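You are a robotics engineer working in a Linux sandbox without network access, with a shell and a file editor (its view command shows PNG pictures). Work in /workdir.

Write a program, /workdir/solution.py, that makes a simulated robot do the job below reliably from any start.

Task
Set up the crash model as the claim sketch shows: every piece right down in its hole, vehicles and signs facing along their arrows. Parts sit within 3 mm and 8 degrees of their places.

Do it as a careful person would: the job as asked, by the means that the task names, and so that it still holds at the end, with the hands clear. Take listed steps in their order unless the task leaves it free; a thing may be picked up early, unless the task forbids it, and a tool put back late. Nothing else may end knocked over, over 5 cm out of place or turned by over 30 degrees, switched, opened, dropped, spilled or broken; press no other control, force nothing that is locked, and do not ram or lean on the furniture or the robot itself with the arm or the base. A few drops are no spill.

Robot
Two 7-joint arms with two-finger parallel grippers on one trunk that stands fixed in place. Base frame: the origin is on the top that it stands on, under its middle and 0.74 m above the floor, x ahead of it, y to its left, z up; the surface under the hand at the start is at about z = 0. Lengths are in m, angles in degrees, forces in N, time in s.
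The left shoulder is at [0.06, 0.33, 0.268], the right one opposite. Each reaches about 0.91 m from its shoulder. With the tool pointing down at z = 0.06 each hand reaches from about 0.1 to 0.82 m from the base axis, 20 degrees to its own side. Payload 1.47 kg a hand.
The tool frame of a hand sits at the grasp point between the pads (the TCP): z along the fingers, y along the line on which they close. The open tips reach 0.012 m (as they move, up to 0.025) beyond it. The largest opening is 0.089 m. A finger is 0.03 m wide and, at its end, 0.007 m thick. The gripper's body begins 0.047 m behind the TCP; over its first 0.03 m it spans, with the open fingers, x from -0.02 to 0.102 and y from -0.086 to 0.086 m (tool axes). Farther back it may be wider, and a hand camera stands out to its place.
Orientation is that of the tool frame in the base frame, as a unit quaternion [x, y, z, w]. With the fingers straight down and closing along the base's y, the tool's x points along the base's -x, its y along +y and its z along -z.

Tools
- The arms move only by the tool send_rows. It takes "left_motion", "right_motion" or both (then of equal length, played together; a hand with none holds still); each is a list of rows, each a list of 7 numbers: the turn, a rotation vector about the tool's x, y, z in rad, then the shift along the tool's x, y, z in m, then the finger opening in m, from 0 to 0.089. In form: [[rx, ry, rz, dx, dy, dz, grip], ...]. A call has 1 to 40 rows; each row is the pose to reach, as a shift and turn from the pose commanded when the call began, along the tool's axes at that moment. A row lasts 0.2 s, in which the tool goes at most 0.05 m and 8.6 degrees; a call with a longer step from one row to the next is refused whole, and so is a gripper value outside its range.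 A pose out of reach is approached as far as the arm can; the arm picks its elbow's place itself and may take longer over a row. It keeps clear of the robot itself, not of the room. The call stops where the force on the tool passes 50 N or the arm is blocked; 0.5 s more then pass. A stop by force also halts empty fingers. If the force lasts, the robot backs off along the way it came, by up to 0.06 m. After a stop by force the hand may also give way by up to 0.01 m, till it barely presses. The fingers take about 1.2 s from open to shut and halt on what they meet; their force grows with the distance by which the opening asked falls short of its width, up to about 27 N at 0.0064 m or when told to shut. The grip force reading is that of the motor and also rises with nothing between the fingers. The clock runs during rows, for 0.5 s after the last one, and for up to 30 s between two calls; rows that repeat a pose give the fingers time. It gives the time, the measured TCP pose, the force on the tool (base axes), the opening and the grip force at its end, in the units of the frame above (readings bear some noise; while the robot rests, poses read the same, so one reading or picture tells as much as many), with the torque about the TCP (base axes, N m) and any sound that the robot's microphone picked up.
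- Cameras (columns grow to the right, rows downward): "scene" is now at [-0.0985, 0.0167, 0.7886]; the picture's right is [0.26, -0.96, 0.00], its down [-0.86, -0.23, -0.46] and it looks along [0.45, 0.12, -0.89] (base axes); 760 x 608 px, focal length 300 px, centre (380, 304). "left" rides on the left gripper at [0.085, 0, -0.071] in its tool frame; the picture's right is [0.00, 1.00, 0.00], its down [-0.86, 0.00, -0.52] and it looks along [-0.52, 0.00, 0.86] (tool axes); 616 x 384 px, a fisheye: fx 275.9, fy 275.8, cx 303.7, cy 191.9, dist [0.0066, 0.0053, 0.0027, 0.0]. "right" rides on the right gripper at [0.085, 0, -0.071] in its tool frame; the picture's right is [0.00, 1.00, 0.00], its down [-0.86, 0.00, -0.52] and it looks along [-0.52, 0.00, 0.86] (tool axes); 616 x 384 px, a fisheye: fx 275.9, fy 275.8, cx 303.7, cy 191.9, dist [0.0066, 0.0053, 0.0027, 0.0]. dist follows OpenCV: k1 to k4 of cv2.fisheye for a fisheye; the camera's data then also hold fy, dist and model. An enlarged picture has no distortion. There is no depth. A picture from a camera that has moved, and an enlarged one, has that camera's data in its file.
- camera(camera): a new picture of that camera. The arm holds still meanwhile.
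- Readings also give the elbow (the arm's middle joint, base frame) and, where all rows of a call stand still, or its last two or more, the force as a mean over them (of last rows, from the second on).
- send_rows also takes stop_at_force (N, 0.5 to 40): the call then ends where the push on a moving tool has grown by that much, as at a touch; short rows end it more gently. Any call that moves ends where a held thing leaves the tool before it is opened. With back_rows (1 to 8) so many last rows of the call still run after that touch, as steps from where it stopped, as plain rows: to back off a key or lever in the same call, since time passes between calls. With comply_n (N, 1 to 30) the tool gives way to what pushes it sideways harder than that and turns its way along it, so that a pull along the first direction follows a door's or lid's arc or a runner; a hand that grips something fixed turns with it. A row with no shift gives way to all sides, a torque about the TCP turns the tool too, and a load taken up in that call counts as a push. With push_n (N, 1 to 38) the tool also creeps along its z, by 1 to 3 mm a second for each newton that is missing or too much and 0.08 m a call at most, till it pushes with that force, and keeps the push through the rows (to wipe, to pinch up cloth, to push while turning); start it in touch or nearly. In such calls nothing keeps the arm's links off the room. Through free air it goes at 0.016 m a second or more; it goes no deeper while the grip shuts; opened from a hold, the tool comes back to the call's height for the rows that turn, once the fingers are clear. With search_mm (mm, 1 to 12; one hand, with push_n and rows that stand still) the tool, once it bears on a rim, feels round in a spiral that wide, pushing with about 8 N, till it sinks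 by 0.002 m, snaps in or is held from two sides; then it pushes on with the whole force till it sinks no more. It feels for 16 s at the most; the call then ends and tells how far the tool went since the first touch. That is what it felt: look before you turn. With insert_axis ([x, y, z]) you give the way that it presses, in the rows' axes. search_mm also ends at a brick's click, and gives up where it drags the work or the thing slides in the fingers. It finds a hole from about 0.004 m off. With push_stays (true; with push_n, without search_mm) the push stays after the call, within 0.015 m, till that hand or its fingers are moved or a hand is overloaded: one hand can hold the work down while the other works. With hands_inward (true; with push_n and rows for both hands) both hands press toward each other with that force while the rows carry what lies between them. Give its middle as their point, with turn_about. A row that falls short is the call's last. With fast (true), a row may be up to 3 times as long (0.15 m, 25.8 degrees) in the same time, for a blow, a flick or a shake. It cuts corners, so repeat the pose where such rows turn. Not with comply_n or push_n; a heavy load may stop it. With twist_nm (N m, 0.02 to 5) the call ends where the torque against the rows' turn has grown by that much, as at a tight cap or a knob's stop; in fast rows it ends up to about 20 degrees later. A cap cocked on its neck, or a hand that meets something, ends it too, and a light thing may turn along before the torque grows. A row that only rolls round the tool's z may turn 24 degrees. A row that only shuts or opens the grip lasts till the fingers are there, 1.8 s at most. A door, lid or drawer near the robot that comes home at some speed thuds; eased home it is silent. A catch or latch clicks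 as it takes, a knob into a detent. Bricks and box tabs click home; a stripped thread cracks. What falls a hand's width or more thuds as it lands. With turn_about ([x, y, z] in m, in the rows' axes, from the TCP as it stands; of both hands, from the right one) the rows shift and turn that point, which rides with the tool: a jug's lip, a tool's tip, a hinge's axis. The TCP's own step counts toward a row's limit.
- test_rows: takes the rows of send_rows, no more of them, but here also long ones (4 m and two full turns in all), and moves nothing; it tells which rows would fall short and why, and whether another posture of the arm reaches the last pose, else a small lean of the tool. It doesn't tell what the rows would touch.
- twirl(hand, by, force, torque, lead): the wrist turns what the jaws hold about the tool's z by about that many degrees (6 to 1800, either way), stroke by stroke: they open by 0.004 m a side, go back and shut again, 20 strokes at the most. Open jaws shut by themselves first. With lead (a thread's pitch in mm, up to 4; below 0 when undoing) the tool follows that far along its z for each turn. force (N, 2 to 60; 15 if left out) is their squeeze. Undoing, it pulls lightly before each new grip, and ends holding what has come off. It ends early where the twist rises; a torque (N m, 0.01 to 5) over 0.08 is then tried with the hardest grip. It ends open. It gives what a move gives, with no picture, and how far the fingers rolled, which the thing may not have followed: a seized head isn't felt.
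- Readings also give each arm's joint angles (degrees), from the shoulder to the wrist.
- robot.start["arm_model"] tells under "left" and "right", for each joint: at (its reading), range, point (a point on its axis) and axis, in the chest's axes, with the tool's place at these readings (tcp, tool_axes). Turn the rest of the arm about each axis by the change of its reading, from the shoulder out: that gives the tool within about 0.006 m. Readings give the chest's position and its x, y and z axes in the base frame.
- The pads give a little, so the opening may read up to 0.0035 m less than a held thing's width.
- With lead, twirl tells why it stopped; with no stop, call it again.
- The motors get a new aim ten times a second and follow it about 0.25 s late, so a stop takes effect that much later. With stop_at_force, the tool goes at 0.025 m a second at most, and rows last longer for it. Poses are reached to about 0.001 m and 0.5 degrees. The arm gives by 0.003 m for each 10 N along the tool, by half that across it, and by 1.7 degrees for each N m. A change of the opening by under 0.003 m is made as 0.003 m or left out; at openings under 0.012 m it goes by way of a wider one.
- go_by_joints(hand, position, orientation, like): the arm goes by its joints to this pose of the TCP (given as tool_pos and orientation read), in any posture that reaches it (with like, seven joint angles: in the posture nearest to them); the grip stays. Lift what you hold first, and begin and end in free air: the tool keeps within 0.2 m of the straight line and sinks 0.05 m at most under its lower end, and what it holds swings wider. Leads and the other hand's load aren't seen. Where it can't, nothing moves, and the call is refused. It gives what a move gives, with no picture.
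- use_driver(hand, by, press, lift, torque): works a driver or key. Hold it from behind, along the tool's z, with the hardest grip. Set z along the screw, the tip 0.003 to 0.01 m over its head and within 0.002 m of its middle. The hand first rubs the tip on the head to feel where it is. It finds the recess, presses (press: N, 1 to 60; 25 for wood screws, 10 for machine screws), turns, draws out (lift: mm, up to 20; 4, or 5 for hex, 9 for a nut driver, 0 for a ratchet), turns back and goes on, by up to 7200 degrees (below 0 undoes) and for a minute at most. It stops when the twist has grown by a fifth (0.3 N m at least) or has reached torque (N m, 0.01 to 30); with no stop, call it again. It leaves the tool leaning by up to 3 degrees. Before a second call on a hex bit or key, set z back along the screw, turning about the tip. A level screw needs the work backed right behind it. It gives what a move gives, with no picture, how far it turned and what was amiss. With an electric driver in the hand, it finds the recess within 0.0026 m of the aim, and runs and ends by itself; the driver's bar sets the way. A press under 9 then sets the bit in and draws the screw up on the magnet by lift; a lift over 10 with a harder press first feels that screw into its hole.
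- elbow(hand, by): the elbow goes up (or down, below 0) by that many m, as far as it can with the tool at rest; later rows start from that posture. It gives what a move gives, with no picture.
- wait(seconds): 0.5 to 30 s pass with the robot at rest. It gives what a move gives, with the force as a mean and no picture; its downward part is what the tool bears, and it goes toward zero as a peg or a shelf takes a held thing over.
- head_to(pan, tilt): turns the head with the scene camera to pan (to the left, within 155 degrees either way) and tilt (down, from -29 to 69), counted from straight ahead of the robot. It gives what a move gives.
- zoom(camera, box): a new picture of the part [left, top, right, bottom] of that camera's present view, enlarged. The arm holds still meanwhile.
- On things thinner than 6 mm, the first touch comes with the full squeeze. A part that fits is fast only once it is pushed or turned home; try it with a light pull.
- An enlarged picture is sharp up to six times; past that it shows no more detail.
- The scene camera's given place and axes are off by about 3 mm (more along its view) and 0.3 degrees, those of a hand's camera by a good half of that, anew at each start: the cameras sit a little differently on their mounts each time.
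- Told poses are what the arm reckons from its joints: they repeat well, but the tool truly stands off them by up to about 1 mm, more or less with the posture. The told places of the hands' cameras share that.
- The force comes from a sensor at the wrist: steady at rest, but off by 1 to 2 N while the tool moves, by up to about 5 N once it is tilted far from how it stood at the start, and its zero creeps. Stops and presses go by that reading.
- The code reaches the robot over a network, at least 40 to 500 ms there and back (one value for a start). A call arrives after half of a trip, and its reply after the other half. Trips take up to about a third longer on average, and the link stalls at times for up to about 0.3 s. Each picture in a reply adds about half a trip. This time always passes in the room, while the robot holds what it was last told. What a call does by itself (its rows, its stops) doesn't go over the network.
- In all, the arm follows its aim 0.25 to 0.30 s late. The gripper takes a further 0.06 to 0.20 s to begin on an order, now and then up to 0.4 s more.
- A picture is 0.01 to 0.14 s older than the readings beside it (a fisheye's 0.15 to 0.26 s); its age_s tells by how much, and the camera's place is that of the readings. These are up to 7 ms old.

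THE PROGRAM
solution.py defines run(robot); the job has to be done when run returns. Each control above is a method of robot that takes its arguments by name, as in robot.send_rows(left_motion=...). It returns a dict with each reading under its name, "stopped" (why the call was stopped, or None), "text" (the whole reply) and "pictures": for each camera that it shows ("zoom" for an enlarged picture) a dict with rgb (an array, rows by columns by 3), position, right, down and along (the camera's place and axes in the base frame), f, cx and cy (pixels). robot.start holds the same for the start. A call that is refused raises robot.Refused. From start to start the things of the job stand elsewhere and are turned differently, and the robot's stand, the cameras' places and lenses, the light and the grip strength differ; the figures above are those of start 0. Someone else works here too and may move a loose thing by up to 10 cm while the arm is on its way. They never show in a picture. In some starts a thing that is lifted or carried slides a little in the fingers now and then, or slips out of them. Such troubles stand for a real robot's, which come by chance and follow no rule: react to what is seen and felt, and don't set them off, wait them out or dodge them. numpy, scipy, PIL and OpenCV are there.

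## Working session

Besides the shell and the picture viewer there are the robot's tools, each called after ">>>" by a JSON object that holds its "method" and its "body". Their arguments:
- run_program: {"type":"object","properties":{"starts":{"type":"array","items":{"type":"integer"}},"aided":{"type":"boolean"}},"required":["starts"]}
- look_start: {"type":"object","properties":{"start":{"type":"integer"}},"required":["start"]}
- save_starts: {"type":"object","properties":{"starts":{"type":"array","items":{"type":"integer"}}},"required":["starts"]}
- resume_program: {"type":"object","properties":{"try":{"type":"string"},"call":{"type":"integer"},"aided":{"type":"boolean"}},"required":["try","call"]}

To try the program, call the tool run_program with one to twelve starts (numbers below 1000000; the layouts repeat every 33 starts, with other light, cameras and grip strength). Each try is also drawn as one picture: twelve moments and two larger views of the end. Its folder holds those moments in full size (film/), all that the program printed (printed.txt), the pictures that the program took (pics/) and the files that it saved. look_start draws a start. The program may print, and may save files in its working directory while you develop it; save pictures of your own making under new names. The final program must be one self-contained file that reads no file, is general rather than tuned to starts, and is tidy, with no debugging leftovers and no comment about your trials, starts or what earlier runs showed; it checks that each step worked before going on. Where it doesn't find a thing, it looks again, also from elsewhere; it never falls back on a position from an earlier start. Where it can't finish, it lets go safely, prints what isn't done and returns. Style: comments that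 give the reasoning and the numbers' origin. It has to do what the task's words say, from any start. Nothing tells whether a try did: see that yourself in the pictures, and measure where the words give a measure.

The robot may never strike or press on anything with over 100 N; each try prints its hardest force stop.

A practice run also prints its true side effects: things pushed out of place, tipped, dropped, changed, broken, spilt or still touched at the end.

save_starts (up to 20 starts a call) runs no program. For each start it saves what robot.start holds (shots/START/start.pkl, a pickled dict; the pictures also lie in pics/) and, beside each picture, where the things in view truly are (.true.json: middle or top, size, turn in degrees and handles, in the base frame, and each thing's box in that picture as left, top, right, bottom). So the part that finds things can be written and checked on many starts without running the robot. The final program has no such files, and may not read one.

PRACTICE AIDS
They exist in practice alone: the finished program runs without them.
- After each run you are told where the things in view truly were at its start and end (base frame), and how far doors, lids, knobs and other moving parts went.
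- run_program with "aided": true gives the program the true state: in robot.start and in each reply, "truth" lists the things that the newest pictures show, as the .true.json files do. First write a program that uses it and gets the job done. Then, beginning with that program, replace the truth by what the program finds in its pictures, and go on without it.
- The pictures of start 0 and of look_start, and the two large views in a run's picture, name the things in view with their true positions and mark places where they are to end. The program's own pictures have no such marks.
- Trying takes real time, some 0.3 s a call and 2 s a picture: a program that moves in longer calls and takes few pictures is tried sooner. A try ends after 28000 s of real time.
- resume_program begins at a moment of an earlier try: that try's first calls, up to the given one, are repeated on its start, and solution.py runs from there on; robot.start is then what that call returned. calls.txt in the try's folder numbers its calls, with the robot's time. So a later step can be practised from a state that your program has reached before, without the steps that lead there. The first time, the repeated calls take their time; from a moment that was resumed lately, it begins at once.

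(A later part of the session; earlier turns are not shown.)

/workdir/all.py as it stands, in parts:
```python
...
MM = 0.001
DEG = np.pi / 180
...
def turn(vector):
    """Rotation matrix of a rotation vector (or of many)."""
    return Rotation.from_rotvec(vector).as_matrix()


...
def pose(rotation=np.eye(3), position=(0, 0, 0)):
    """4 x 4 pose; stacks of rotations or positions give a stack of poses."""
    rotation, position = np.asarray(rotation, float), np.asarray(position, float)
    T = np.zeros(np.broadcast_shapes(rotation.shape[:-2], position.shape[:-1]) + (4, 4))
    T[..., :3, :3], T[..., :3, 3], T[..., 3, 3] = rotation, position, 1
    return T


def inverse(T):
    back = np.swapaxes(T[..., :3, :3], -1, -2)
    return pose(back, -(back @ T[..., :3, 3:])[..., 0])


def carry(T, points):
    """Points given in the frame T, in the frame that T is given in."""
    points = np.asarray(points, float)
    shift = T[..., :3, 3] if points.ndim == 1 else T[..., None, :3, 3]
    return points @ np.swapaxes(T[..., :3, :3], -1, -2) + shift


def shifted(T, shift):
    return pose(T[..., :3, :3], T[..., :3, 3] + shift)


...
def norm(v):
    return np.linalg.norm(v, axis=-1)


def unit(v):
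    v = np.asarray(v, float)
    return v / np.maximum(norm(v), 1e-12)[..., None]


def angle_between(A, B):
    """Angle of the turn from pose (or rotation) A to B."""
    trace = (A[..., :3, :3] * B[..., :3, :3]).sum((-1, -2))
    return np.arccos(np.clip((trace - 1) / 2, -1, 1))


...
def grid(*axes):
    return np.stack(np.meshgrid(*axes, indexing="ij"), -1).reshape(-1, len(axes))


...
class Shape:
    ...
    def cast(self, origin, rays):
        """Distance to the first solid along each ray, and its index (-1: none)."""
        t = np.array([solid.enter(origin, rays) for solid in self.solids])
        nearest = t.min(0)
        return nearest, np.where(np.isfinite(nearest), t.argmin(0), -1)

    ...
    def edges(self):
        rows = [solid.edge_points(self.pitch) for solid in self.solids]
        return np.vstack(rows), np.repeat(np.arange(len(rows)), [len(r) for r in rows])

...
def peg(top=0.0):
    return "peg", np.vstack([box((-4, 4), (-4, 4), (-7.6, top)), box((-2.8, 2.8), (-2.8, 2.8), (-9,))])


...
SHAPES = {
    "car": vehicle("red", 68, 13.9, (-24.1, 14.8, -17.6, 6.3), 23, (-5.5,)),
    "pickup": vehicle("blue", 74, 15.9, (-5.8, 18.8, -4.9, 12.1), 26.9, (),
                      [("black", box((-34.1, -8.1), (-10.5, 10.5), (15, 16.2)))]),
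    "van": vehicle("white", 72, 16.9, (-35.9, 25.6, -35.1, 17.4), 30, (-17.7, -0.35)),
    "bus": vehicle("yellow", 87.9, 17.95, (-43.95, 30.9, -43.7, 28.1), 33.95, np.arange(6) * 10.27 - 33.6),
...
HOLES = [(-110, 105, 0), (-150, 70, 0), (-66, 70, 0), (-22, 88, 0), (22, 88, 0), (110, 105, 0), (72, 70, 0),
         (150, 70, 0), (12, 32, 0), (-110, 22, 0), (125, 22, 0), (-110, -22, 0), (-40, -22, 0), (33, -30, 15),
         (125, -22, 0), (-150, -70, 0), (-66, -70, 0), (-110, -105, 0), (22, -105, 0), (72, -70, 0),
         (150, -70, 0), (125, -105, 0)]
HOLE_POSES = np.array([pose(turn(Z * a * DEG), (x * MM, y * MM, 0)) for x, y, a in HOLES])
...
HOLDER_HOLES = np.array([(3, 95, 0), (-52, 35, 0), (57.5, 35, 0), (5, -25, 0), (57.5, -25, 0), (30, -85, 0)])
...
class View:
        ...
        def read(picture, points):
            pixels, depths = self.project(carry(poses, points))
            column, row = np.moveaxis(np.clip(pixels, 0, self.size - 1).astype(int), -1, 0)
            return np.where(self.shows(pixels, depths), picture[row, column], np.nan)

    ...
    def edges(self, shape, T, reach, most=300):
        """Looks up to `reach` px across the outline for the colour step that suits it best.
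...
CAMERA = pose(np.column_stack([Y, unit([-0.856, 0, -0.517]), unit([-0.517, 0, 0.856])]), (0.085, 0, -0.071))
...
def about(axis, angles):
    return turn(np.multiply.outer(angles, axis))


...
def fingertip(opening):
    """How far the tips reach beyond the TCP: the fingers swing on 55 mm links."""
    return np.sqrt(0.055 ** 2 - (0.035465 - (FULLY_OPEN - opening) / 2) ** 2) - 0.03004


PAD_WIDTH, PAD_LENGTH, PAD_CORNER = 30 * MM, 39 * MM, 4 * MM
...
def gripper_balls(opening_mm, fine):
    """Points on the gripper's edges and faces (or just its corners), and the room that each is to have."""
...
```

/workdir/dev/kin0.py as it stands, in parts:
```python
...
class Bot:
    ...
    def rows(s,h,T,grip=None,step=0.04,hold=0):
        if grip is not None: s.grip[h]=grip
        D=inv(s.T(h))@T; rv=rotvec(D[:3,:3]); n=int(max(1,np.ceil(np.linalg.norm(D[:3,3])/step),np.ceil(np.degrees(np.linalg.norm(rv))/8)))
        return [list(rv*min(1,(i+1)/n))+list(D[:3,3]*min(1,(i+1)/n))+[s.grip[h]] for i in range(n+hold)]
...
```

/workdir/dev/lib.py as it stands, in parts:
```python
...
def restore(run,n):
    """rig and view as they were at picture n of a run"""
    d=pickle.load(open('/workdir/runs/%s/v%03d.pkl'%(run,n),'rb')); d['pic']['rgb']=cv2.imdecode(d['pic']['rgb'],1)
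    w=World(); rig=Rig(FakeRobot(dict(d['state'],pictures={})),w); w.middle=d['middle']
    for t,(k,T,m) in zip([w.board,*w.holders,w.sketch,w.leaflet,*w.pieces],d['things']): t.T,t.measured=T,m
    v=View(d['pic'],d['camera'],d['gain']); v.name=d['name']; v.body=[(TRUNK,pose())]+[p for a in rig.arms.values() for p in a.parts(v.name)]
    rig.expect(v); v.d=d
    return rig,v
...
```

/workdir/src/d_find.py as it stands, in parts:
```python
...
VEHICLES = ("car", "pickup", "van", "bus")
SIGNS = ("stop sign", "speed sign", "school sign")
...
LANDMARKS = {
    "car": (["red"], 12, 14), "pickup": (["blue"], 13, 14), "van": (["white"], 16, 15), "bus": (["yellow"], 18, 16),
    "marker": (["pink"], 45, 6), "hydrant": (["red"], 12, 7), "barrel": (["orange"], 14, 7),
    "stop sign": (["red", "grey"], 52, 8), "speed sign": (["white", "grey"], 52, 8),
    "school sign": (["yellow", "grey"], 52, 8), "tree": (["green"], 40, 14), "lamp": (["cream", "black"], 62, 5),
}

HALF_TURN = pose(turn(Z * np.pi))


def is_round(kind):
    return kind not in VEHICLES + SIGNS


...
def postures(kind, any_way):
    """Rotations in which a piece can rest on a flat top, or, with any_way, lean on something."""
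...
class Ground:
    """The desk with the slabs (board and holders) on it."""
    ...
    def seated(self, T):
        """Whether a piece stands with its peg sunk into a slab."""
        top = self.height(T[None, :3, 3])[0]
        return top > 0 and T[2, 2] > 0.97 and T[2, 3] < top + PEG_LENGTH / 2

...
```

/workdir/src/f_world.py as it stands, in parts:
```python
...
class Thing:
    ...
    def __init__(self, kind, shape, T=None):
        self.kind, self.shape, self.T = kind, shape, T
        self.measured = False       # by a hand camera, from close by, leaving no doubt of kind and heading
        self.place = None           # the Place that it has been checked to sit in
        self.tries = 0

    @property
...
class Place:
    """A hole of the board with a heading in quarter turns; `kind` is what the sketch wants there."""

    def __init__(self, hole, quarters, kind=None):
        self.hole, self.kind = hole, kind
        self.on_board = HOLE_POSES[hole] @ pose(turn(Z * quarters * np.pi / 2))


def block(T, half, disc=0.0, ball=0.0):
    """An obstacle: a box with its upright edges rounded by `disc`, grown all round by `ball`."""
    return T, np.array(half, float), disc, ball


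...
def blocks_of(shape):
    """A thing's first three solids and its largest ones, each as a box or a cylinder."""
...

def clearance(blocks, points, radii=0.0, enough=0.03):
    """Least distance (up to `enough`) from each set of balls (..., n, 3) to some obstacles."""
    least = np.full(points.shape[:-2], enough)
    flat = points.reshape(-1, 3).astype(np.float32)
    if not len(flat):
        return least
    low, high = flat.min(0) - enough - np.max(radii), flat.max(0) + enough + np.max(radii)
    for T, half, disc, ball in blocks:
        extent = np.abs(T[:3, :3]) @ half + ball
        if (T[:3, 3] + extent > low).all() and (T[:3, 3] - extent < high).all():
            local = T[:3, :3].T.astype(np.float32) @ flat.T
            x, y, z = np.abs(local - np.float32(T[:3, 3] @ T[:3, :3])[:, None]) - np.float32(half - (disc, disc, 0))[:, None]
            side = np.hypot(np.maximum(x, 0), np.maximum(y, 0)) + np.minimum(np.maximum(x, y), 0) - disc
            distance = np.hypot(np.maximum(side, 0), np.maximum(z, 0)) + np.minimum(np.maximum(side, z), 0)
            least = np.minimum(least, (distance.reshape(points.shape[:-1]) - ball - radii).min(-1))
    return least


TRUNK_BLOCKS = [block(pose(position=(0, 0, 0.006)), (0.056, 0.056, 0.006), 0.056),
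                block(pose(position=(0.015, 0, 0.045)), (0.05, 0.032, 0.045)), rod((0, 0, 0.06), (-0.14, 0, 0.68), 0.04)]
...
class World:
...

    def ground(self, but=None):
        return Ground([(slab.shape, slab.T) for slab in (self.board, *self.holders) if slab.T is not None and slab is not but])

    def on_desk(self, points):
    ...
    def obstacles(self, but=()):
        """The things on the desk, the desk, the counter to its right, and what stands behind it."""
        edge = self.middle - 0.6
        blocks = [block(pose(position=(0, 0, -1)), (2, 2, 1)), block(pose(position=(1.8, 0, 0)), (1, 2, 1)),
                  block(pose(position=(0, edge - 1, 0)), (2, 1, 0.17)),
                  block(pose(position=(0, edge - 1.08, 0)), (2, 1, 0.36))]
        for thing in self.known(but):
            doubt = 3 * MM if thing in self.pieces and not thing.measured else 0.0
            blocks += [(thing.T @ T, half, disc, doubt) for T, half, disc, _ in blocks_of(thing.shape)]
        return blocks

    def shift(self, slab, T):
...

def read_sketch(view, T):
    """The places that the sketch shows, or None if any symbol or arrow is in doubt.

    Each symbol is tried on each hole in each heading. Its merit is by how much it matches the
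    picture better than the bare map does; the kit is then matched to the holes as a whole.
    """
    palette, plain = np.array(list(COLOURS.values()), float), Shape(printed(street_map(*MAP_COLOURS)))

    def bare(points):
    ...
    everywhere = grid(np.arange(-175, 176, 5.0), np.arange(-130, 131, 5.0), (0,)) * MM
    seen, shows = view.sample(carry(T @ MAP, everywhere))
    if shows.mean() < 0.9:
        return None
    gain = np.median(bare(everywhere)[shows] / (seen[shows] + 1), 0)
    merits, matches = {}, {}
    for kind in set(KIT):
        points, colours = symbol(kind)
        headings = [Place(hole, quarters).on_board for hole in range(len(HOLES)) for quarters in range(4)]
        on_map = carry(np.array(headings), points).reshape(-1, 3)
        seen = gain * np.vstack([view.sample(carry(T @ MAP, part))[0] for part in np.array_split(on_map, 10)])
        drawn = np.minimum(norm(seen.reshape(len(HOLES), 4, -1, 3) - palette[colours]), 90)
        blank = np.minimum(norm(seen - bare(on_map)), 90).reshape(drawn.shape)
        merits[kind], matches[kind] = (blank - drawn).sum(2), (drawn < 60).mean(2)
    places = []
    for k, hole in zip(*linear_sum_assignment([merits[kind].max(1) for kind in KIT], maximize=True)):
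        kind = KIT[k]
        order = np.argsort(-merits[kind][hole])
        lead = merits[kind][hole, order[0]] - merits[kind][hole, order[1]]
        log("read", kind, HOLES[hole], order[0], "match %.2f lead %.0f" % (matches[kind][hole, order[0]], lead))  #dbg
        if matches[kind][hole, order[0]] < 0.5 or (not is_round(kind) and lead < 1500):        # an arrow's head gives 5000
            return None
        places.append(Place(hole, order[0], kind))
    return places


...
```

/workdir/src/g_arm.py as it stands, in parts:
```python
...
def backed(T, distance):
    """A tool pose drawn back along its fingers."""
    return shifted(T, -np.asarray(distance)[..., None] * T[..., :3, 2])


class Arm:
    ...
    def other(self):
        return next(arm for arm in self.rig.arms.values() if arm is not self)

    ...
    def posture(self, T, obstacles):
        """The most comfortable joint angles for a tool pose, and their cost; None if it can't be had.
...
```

```bash
cd /workdir && cp -r src src_bak1 && cat > src/h_plan.py <<'E'


# ---------------------------------------------------------------- planning

STANDOFF = 0.07     # from this far back the camera sees a piece whole, past the fingertips
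HOVER = 0.085       # a peg carried this high over a slab clears the tallest piece on it (72 mm)
TO_TAKE, TO_LET_GO = 6 * MM, 4 * MM     # how far each pad stands off a piece
STEEPEST = 68 * DEG     # leaning more than this, the gripper's body meets the desk
DOWN = np.diag([-1.0, 1, -1])


class Grip:
    """Ways to hold a piece at one width with one orientation of the tool: tool poses in the piece's frame."""

    def __init__(self, poses, width, costs):
        self.poses, self.width, self.costs = poses, width, costs
        self.axes = poses[0, :3, :3]

    def turned(self, on_piece=np.eye(3), in_tool=np.eye(3)):
        return Grip(pose(on_piece) @ self.poses @ pose(in_tool), self.width, self.costs)


def pinches(kind, frame):
    """The grips that close along a frame's y axis, coming from all round it.

    The pads stop at the widest part between them. They hold well if they touch it at points that
    lie opposite each other, far apart, well within the pads and in line with the peg.
    """
    shape, landmark = SHAPES[kind], LANDMARKS[kind][1] * MM
    flat = shape.corners @ frame
    cells = grid(np.arange(-70, 71), (0,), np.arange(-75, 50)) * MM
    cells = cells[((cells >= flat.min(0) - MM) & (cells <= flat.max(0) + MM))[:, ::2].all(1)]
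    bulge = np.array([0.1 - shape.cast((cells + side * 0.1 * Y) @ frame.T, -side * frame[:, 1])[0] for side in (1, -1)])
    cells, bulge = cells[np.isfinite(bulge).all(0)], np.float32(bulge[:, np.isfinite(bulge).all(0)])
    offsets = grid(np.arange(-17.5, 18, 2.5), np.arange(-5, 23, 2.5)) * MM
    grips = []
    for angle, height in product(np.arange(0, 360, 10) * DEG, [landmark] + [landmark / 2] * (kind in SIGNS)):
        axes = frame @ turn(Y * angle)
        spots = np.float32((cells @ turn(Y * angle))[:, ::2])
        tips = np.float32(axes[2, ::2] * height + offsets)
        deep = tips[:, 1:] - spots[:, 1]
        corner = np.maximum(np.abs(spots[:, 0] - tips[:, :1]) - (PAD_WIDTH / 2 - PAD_CORNER), 0)
        inset = PAD_CORNER - np.hypot(corner, np.maximum(PAD_CORNER - deep, 0))
        stops = np.where(inset > -1.5 * MM, bulge[:, None], -1).max(2)        # a pad may land 1.5 mm off
        touch = (bulge[:, None] > stops[:, :, None] - 0.25 * MM).all(0) * np.clip(inset / (3 * MM) - 0.33, 0, 1)
        area = touch.sum(1) + 1e-6
        middle = touch @ spots / area[:, None]
        spread = np.sqrt(np.maximum(touch @ (spots ** 2).sum(1) / area - (middle ** 2).sum(1), 0))
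        contact = middle @ axes[:, ::2].T
        lever = norm(contact[:, :2]) + 0.1 * np.abs(contact[:, 2]) + 2 * MM        # side forces are about a tenth of the push
        cost = 0.6 * lever / (spread + MM) + 12 / area + 0.4 * np.exp((middle[:, 1] - tips[:, 1]) / (8 * MM) + 1)
        widths = np.round(stops.sum(0) / MM)
        usable = (area > 4) & (deep.max(1) < 0.06) & (widths < 78)        # the palm is 72 mm behind the tips
        for width in np.unique(widths[usable]):
            which = usable & (widths == width)
            tcp = np.column_stack([tips[:, 0], (stops[0] - stops[1]) / 2, tips[:, 1] - fingertip(width * MM)])
            grips.append(Grip(pose(axes, tcp[which] @ axes.T), width * MM, cost[which]))
    return grips


@lru_cache(None)
def grips_of(kind):
    if is_round(kind):
        return pinches(kind, DOWN)
    turns = [0 * Z, 90 * Z, 90 * X] if kind in VEHICLES else [yaw * Z for yaw in range(0, 180, 15)]
    grips = [grip for by in turns for grip in pinches(kind, turn(by * DEG) @ DOWN)]
    return grips + [grip.turned(in_tool=HALF_TURN[:3, :3]) for grip in grips]


def grips_for(piece):
    """A piece's grips. A round one is taken from any side, one of them with the pads level."""
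    grips = grips_of(piece.kind)
    if not is_round(piece.kind):
        return grips
    axis = piece.T[:3, 2]
    level = (np.cross(Z, axis) if axis[2] < 0.95 else Y) @ piece.T[:3, :3]
    yaws = np.arctan2(level[1], level[0]) + np.arange(0, 360, 15) * DEG
    return [grip.turned(on_piece=R) for R in about(Z, yaws) for grip in grips if (piece.T[2, :3] @ R @ grip.axes)[2] < 0]


def lean_cost(axes):
    lean = np.arccos(np.clip(-axes[..., 2, 2], -1, 1))
    return np.where(lean < STEEPEST, (lean / (45 * DEG)) ** 2, np.inf)


def crowding(obstacles, tools, opening, fine=False):
    """A cost for each tool pose that grows as the gripper nears something; endless under 1.2 mm."""
    points, margins = gripper_balls(round(opening / MM), fine)
    room = clearance(obstacles, carry(tools, points), margins, 15 * MM)
    return np.where(room > 1.2 * MM, 6 * MM / np.maximum(room, MM) - 0.4, np.inf)


def passage(obstacles, tool, width, play):
    """Crowding on the ways to and from a grip: open along the fingers, and shut straight up."""
    return max(crowding(obstacles, backed(tool, np.arange(0, STANDOFF, 0.023)), width + 2 * play, True).max(),
               crowding(obstacles, shifted(tool, np.array([[0], [0.02], [0.045]]) * Z), width, True).max())


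class Plan:
    """An arm, its grip on a piece (the tool's pose in the piece's frame) and the place to put it."""

    def __init__(self, arm, piece, grip, width, place, cost):
        self.arm, self.piece, self.grip, self.width, self.place, self.cost = arm, piece, grip, width, place, cost


class Planner:
    def __init__(self, rig):
        self.rig, self.world = rig, rig.world

    def plan(self, piece, last_resort=False):
        """The best next move for a piece, or None. It may already be in a hand."""
        holder = next((arm for arm in self.rig.arms.values() if arm.load is piece), None)
        grips = [Grip(inverse(holder.held)[None], holder.gap, np.zeros(1))] if holder else grips_for(piece)
        search = Search(self.rig, piece, grips, holder)
        for places in self.destinations(piece, last_resort or holder is not None):
            plan = search.best(places)
            if plan:
                return plan
        return None

    def destinations(self, piece, anywhere):
        """Lists of places: its own first, then such from which it can be taken better."""
        taken = [other.place for other in self.world.pieces]
        own = [place for place in self.world.places if place.kind == piece.kind and place not in taken
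               and self.room_at(piece, place.T, loose_only=True) > 3 * MM]
        yield [turned for place in own for turned in place.headings(is_round(piece.kind))]
        if not anywhere and (not own or self.world.ground().seated(piece.T)):
            return
        holes = [Place(slab, T) for slab in self.world.slabs() for T in holes_of(slab)]
        holes = [hole for hole in holes if all(norm((hole.T - place.T)[:3, 3]) > 0.03 for place in self.world.places)]
        holes = sorted(holes, key=lambda hole: -self.spot_merit(piece, hole.T[:3, 3]))[:4]
        yield [place for hole in holes for place in hole.headings(True) if self.room_at(piece, place.T) > 6 * MM]
        for R in self.better_postures(piece):
            yield self.free_spots(piece, R)

    def better_postures(self, piece):
        """Rotations to rest a piece in, on the way to upright; last, the one that it is in.

        The bus is too long to be held by its ends. From its side it gets to its wheels by way of its flat rear.
        """
        R = piece.T[:3, :3]
        if piece.kind in ("bus", "van") and R[2, 0] < 0.8 and R[2, 2] < 0.7:
            yield turn(Y * -90 * DEG)
        if piece.kind in VEHICLES and R[2, 2] < -0.5:
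            yield from about(X, np.array([90, -90]) * DEG)
        rests = postures(piece.kind, False)
        yield R if is_round(piece.kind) and abs(R[2, 2]) < 0.5 else rests[np.argmax(rests[:, 2] @ R[2])]

    def room_at(self, piece, T, loose_only=False):
        """How near a piece would come to the others when it is lowered into that pose."""
        others = [other for other in self.world.pieces if other is not piece and not (loose_only and other.place)]
        skin = carry(T, np.vstack([piece.shape.corners, piece.shape.edges[0][::5, :3]]))
        return clearance(self.world.blocks(others), skin + np.array([0, 0.02, 0.04])[:, None, None] * Z).min()

    def spot_merit(self, piece, points):
        """A good spot to put something down for a moment has room round it and is in easy reach."""
        tall = self.world.blocks([self.world.sketch, self.world.leaflet, *self.world.pieces], piece) + TRUNK_BLOCKS
        return clearance(tall, points[..., None, :] + 0.03 * Z, enough=0.15) - 0.1 * norm(points - (0.3, 0, 0))

    def free_spots(self, piece, R):
        """Places on level ground for a piece in that posture. Its top is not to point away from the robot."""
        ground, shape = self.world.ground(), piece.shape
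        points = grid(np.arange(0.12, 0.48, 0.02), self.world.middle + np.arange(-0.52, 0.53, 0.02), (0,))
        around = ground.height(points[:, None] + (shape.radius + 0.02) * about(Z, np.arange(12) * 30 * DEG)[:, 0])
        points = (points + around[:, :1] * Z)[np.ptp(around, axis=1) == 0]
        merit, places = self.spot_merit(piece, points), []
        for _ in range(3):
            point = points[np.argmax(merit)]
            merit[norm(points - point) < 0.09] = -np.inf
            for rotation in about(Z, np.arange(0, 360, 30) * DEG) @ R:
                T = pose(rotation, point - rotation @ shape.centre * (1, 1, 0) - Z * (shape.corners @ rotation[2]).min())
                if rotation[0, 2] < 0.3 and self.room_at(piece, T) > 0.01:
                    places.append(Place(None, T))
        return places


class Search:
    """Finds the cheapest grip, arm and place for a piece. The dear checks are only made where they could matter."""

    def __init__(self, rig, piece, grips, holder):
        self.rig, self.piece, self.holder = rig, piece, holder
        self.arms = [holder] if holder else list(rig.arms.values())
        self.obstacles = rig.world.obstacles([piece]) + TRUNK_BLOCKS
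        axes = np.array([grip.axes for grip in grips])
        first = np.array([grip.costs.min() for grip in grips])
        self.extra = np.zeros(len(grips))
        if not holder:
            self.extra += lean_cost(piece.T[:3, :3] @ axes) + self.sight_cost(axes)
            # What has failed is not tried again in just the same way.
            self.extra += 0.5 * min(piece.failures, 3) * np.sin(5 * (piece.T[:3, :3] @ axes)[:, :, 0].sum(1) + 2 * piece.failures) ** 2
        keep = np.isfinite(self.extra)
        self.grips = [grip for grip, kept in zip(grips, keep) if kept]
        self.axes, self.first, self.extra = axes[keep], first[keep], self.extra[keep]
        self.taking, self.reaching = lru_cache(None)(self.taking), lru_cache(None)(self.reaching)

    def sight_cost(self, axes):
        """Only its square peg tells how a round piece is turned. That shows when the camera is well off its axis."""
        if not is_round(self.piece.kind):
            return 0
        sight = axes @ unit(Z * 0.04 - CAMERA[:3, 3])
        return (np.maximum(55 * DEG - np.arccos(-sight[:, 2]), 0) / (15 * DEG)) ** 2

    def taking(self, g):
        grip = self.grips[g]
        if self.holder:
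            return grip.costs
        return grip.costs + crowding(self.obstacles, self.piece.T @ grip.poses, grip.width + 2 * TO_TAKE)

    def reaching(self, arm, g):
        """The cost of an arm's posture at a grip, and of the way there."""
        if self.holder:
            return 0.0
        grip = self.grips[g]
        tool = self.piece.T @ grip.poses[np.argmin(self.taking(g))]
        there = norm(arm.aim[:3, 3] - backed(tool, STANDOFF)[:3, 3]) < 0.04 and angle_between(arm.aim, tool) < 12 * DEG
        return self.posture_cost(arm, tool, backed(tool, STANDOFF)) + 0.7 * (not arm.other.parked) + 1.5 * (not there)

    def posture_cost(self, arm, *tools):
        cost = 0.0
        for tool in tools:
            cost = max(cost, 0.5 * arm.posture(tool, self.obstacles)[1]) if np.isfinite(cost) else cost
        return cost

    def best(self, places):
        best = Plan(None, None, None, None, None, np.inf)
        if not places or not self.grips:
            return None
        known = self.extra + lean_cost(np.array([place.T[:3, :3] for place in places])[:, None] @ self.axes)
        hope = known + self.first
        for p, g in zip(*np.unravel_index(np.argsort(hope, None), hope.shape)):
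            if not hope[p, g] + 2.5 * (not self.holder) < best.cost:        # the rest is hardly ever less than this
                break
            grip, place, costs = self.grips[g], places[p], known[p, g] + self.taking(g)
            open_ = np.flatnonzero(costs < best.cost)
            if not len(open_) or min(self.reaching(arm, g) for arm in self.arms) + costs.min() >= best.cost:
                continue
            costs = costs[open_] + crowding(self.obstacles, place.T @ grip.poses[open_], grip.width + 2 * TO_LET_GO)
            for k in open_[np.argsort(costs)][:3 * (costs.min() < best.cost)]:
                put = place.T @ grip.poses[k]
                cost = known[p, g] + grip.costs[k] + passage(self.obstacles, put, grip.width, TO_LET_GO)
                if not self.holder and cost < best.cost:
                    cost += passage(self.obstacles, self.piece.T @ grip.poses[k], grip.width, TO_TAKE)
                for arm in self.arms:
                    total = cost + self.reaching(arm, g)
                    if total < best.cost:
                        total += self.posture_cost(arm, put, shifted(put, Z * HOVER), backed(put, STANDOFF))
                    if total < best.cost:
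                        best = Plan(arm, self.piece, grip.poses[k], grip.width, place, total)
                if np.isfinite(cost):
                    break
        return best if best.arm else None
E
python - <<'E'
import re
p='/workdir/src/f_world.py'; s=open(p).read()
s=s.replace('''        self.tries = 0
''','''        self.moves, self.failures = 0, 0
''')
s=s.replace('''    """A hole of the board with a heading in quarter turns; `kind` is what the sketch wants there."""

    def __init__(self, hole, quarters, kind=None):
        self.hole, self.kind = hole, kind
        self.on_board = HOLE_POSES[hole] @ pose(turn(Z * quarters * np.pi / 2))
''','''    """A piece's pose in a hole of a slab or, with no slab, on level ground. `kind` is what the sketch wants there."""

    def __init__(self, slab, local, kind=None):
        self.slab, self.local, self.kind = slab, local, kind
        self.drawn = self       # the sketch's own place, of which this may be another heading

    @property
    def T(self):
        return self.slab.T @ self.local if self.slab else self.local

    def headings(self, any_way):
        places = [Place(self.slab, self.local @ quarter, self.kind) for quarter in QUARTER_TURNS[:4 if any_way else 1]]
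        for place in places:
            place.drawn = self
        return places


def holes_of(slab):
    return HOLE_POSES if slab.kind == "board" else pose(position=HOLDER_HOLES * MM)
''')
s=s.replace('''    def ground(self, but=None):
        return Ground([(slab.shape, slab.T) for slab in (self.board, *self.holders) if slab.T is not None and slab is not but])
''','''    def slabs(self):
        return [slab for slab in (self.board, *self.holders) if slab.T is not None]

    def ground(self, but=None):
        return Ground([(slab.shape, slab.T) for slab in self.slabs() if slab is not but])
''')
s=s.replace('''        blocks = [block(pose(position=(0, 0, -1)), (2, 2, 1)), block(pose(position=(1.8, 0, 0)), (1, 2, 1)),
                  block(pose(position=(0, edge - 1, 0)), (2, 1, 0.17)),
                  block(pose(position=(0, edge - 1.08, 0)), (2, 1, 0.36))]
        for thing in self.known(but):
            doubt = 3 * MM if thing in self.pieces and not thing.measured else 0.0
            blocks += [(thing.T @ T, half, disc, doubt) for T, half, disc, _ in blocks_of(thing.shape)]
        return blocks
''','''        room = [((0, 0, -1), (2, 2, 1)), ((1.8, 0, 0), (1, 2, 1)), ((0, edge - 1, 0), (2, 1, 0.17)),
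                ((0, edge - 1.08, 0), (2, 1, 0.36))]
        return [Block(pose(position=middle), half) for middle, half in room] + self.blocks(self.known(but))

    def blocks(self, things, but=None):
        """Things as obstacles; a piece not yet seen from close by is given 3 mm more."""
        return [Block(thing.T @ part.T, part.half, part.disc, 3 * MM * (thing in self.pieces and not thing.measured))
                for thing in things if thing.T is not None and thing is not but for part in blocks_of(thing.shape)]
''')
s=s.replace('''def block(T, half, disc=0.0, ball=0.0):
    """An obstacle: a box with its upright edges rounded by `disc`, grown all round by `ball`."""
    return T, np.array(half, float), disc, ball
''','''class Block:
    """An obstacle: a box with its upright edges rounded by `disc`, grown all round by `ball`."""

    def __init__(self, T, half, disc=0.0, ball=0.0):
        self.T, self.half, self.disc, self.ball = T, np.array(half, float), disc, ball
        extent = np.abs(T[:3, :3]) @ self.half + ball
        self.bounds = np.concatenate([T[:3, 3] - extent, -T[:3, 3] - extent])

    def distance(self, points):
        """From points, given as three rows."""
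        local = np.float32(self.T[:3, :3].T) @ points - np.float32(self.T[:3, 3] @ self.T[:3, :3])[:, None]
        x, y, z = np.abs(local) - np.float32(self.half - (self.disc, self.disc, 0))[:, None]
        side = np.sqrt(np.maximum(x, 0) ** 2 + np.maximum(y, 0) ** 2) + np.minimum(np.maximum(x, y), 0) - np.float32(self.disc)
        outside = np.sqrt(np.maximum(side, 0) ** 2 + np.maximum(z, 0) ** 2)
        return outside + np.minimum(np.maximum(side, z), 0) - np.float32(self.ball)
''')
a=s.index('def clearance('); b=s.index('TRUNK_BLOCKS = [')
s=s[:a]+'''def clearance(blocks, points, radii=0.0, enough=0.03):
    """Least distance (up to `enough`) from each set of balls (..., n, 3) to some obstacles."""
    least = np.full(points.shape[:-2], enough)
    if not points.size or not blocks:
        return least
    sets = np.ascontiguousarray(points.reshape(-1, *points.shape[-2:]).T, np.float32)
    radii = np.broadcast_to(radii, points.shape[-2])[:, None]
    reach = np.vstack([sets.max(2), -sets.min(2)]) + radii.T + enough
    near = (np.array([block.bounds for block in blocks])[:, :, None] < reach).all(1)        # only these can matter
    for k in np.flatnonzero(near.any(1)):
        distance = blocks[k].distance(sets[:, near[k]].reshape(3, -1)).reshape(-1, sets.shape[2])
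        least = np.minimum(least, (distance - radii[near[k]]).min(0).reshape(least.shape))
    return least


'''+s[b:]
s=re.sub(r'\bblock\(','Block(',s)
s=s.replace('''        headings = [Place(hole, quarters).on_board for hole in range(len(HOLES)) for quarters in range(4)]
        on_map = carry(np.array(headings), points).reshape(-1, 3)
''','''        on_map = carry(HOLE_POSES[:, None] @ QUARTER_TURNS, points).reshape(-1, 3)
''')
s=s.replace('places.append(Place(hole, order[0], kind))','places.append(Place(board, HOLE_POSES[hole] @ QUARTER_TURNS[order[0]], kind))')
s=s.replace('def read_sketch(view, T):','def read_sketch(view, T, board):')
open(p,'w').write(s)
p='/workdir/src/d_find.py'; s=open(p).read()
s=s.replace('''}


HALF_TURN = pose(turn(Z * np.pi))
''','''}
QUARTER_TURNS = pose(turn(np.arange(4)[:, None] * 90 * DEG * Z))
HALF_TURN = QUARTER_TURNS[2]
''')
open(p,'w').write(s)
p='/workdir/src/g_arm.py'; s=open(p).read()
s=re.sub(r'\bblock\(','Block(',s)
open(p,'w').write(s)
p='/workdir/src/i_survey.py'; s=open(p).read()
s=s.replace('read_sketch(view, T)','read_sketch(view, T, self.world.board)')
open(p,'w').write(s)
E
cat > dev/t16.py <<'E'
exec(open('/workdir/dev/lib.py').read())
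def world_of(run):
    n=max(int(f[-7:-4]) for f in glob.glob('runs/%s/v*.pkl'%run))
    rig,v=restore(run,n); W=pickle.load(open('runs/%s/world.pkl'%run,'rb')); w=rig.world
    for t,(k,T) in zip([w.board,*w.holders,w.sketch,w.leaflet,*w.pieces],W['things']): t.T=T; t.measured=True
    w.places=[Place(w.board,T,k) for h,T,k in W['places']]
    return rig
def desc(p):
    piece=p.piece; take=piece.T@p.grip; put=p.place.T@p.grip
    lean=lambda T:np.degrees(np.arccos(-T[2,2]))*(-1 if T[2,0]<0 else 1)
    tip=carry(p.grip,Z*fingertip(p.width))/MM
    return '%-11s up %5.2f %-5s w%2.0f tip %-20s lean %4.0f/%4.0f cost %.1f -> %s'%(piece.kind,piece.T[2,2],p.arm.hand,p.width/MM,tip.round(0),lean(take),lean(put),p.cost,'OWN' if p.place.kind else 'hole' if p.place.slab else 'flat %s'%p.place.T[2,:3].round(1))
def simulate(rig,verbose=True):
    w=rig.world; pl=Planner(rig); t00=time.time(); n=0
    while n<30:
        for piece in w.pieces:
            if piece.place or piece.T is None: continue
            t=time.time(); p=pl.plan(piece)
            if p: break
            print('   no plan for',piece.kind,'%.1fs'%(time.time()-t))
        else: break
        if verbose or not p.place.kind or p.cost>9 or time.time()-t>5: print(desc(p),'%.1fs'%(time.time()-t))
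        piece.T=p.place.T; n+=1
        if p.place.kind: piece.place=p.place.drawn
    print('moves',n,'left',[p.kind for p in w.pieces if not p.place],'%.0fs'%(time.time()-t00))
if __name__=='__main__':
    for k in SHAPES:
        t=time.time(); g=grips_of(k); print(k,len(g),sum(len(x.poses) for x in g),sorted({round(x.width/MM) for x in g}),'%.1fs'%(time.time()-t))
    for run in sys.argv[1:]: print(run); simulate(world_of(run))
E
python dev/t16.py 012_start1
```

```text
car 332 27330 [20, 24, 26, 28, 32, 68] 1.5s
pickup 358 27536 [16, 24, 26, 28, 36, 74] 1.7s
van 388 27504 [24, 26, 27, 28, 30, 39, 72] 2.0s
bus 362 15902 [24, 26, 28, 31, 34, 43] 2.4s
marker 36 4033 [14] 0.2s
hydrant 67 3832 [15, 16] 0.2s
barrel 65 3840 [15, 18] 0.2s
stop sign 1338 68826 [5, 14, 27] 8.6s
speed sign 1250 69834 [5, 14, 22] 8.5s
school sign 1346 65512 [5, 14, 34] 8.0s
tree 36 3449 [32] 0.5s
lamp 33 3200 [13, 14] 0.2s
012_start1
car         up  1.00 left  w26 tip [ 9.  0. 11.]        lean  -29/ -30 cost 5.3 -> OWN 0.2s
pickup      up  1.00 left  w26 tip [0. 0. 8.]           lean    0/   0 cost 3.4 -> OWN 0.2s
van         up  0.94 left  w24 tip [-5.  0. 23.]        lean    0/  20 cost 4.5 -> OWN 0.3s
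bus         up  0.98 left  w26 tip [-4.  0. 11.]        lean   -3/  10 cost 3.0 -> OWN 0.1s
marker      up  1.00 left  w14 tip [-0.  2. 29.]        lean  -10/ -10 cost 3.6 -> OWN 0.1s
hydrant     up  1.00 left  w15 tip [10. -5.  9.]        lean   -9/ -10 cost 4.6 -> OWN 0.1s
barrel      up  1.00 left  w15 tip [-8.  9. 10.]        lean  -20/ -20 cost 4.2 -> OWN 1.6s
barrel      up  1.00 right w15 tip [ 5. 11. 10.]        lean  -20/ -20 cost 4.6 -> OWN 1.0s
stop sign   up  1.00 left  w 5 tip [ 0. -0. 31.]        lean   -0/   0 cost 2.3 -> OWN 0.1s
stop sign   up  1.00 left  w 5 tip [ 0. -0. 16.]        lean   -0/   0 cost 2.2 -> OWN 0.0s
speed sign  up  1.00 left  w 5 tip [ 0.  6. 19.]        lean  -10/ -10 cost 2.7 -> OWN 0.1s
school sign up  1.00 left  w 5 tip [ 0. -0. 16.]        lean   -0/   0 cost 2.1 -> OWN 0.0s
tree        up  1.00 left  w32 tip [10. -3. 24.]        lean   -8/ -10 cost 3.8 -> OWN 0.1s
tree        up  1.00 left  w32 tip [ 1.  3. 17.]        lean   -8/ -10 cost 3.8 -> OWN 0.0s
lamp        up  1.00 left  w13 tip [-8.  8. 41.]        lean  -10/ -10 cost 3.8 -> OWN 0.1s
moves 15 left [] 4s
```

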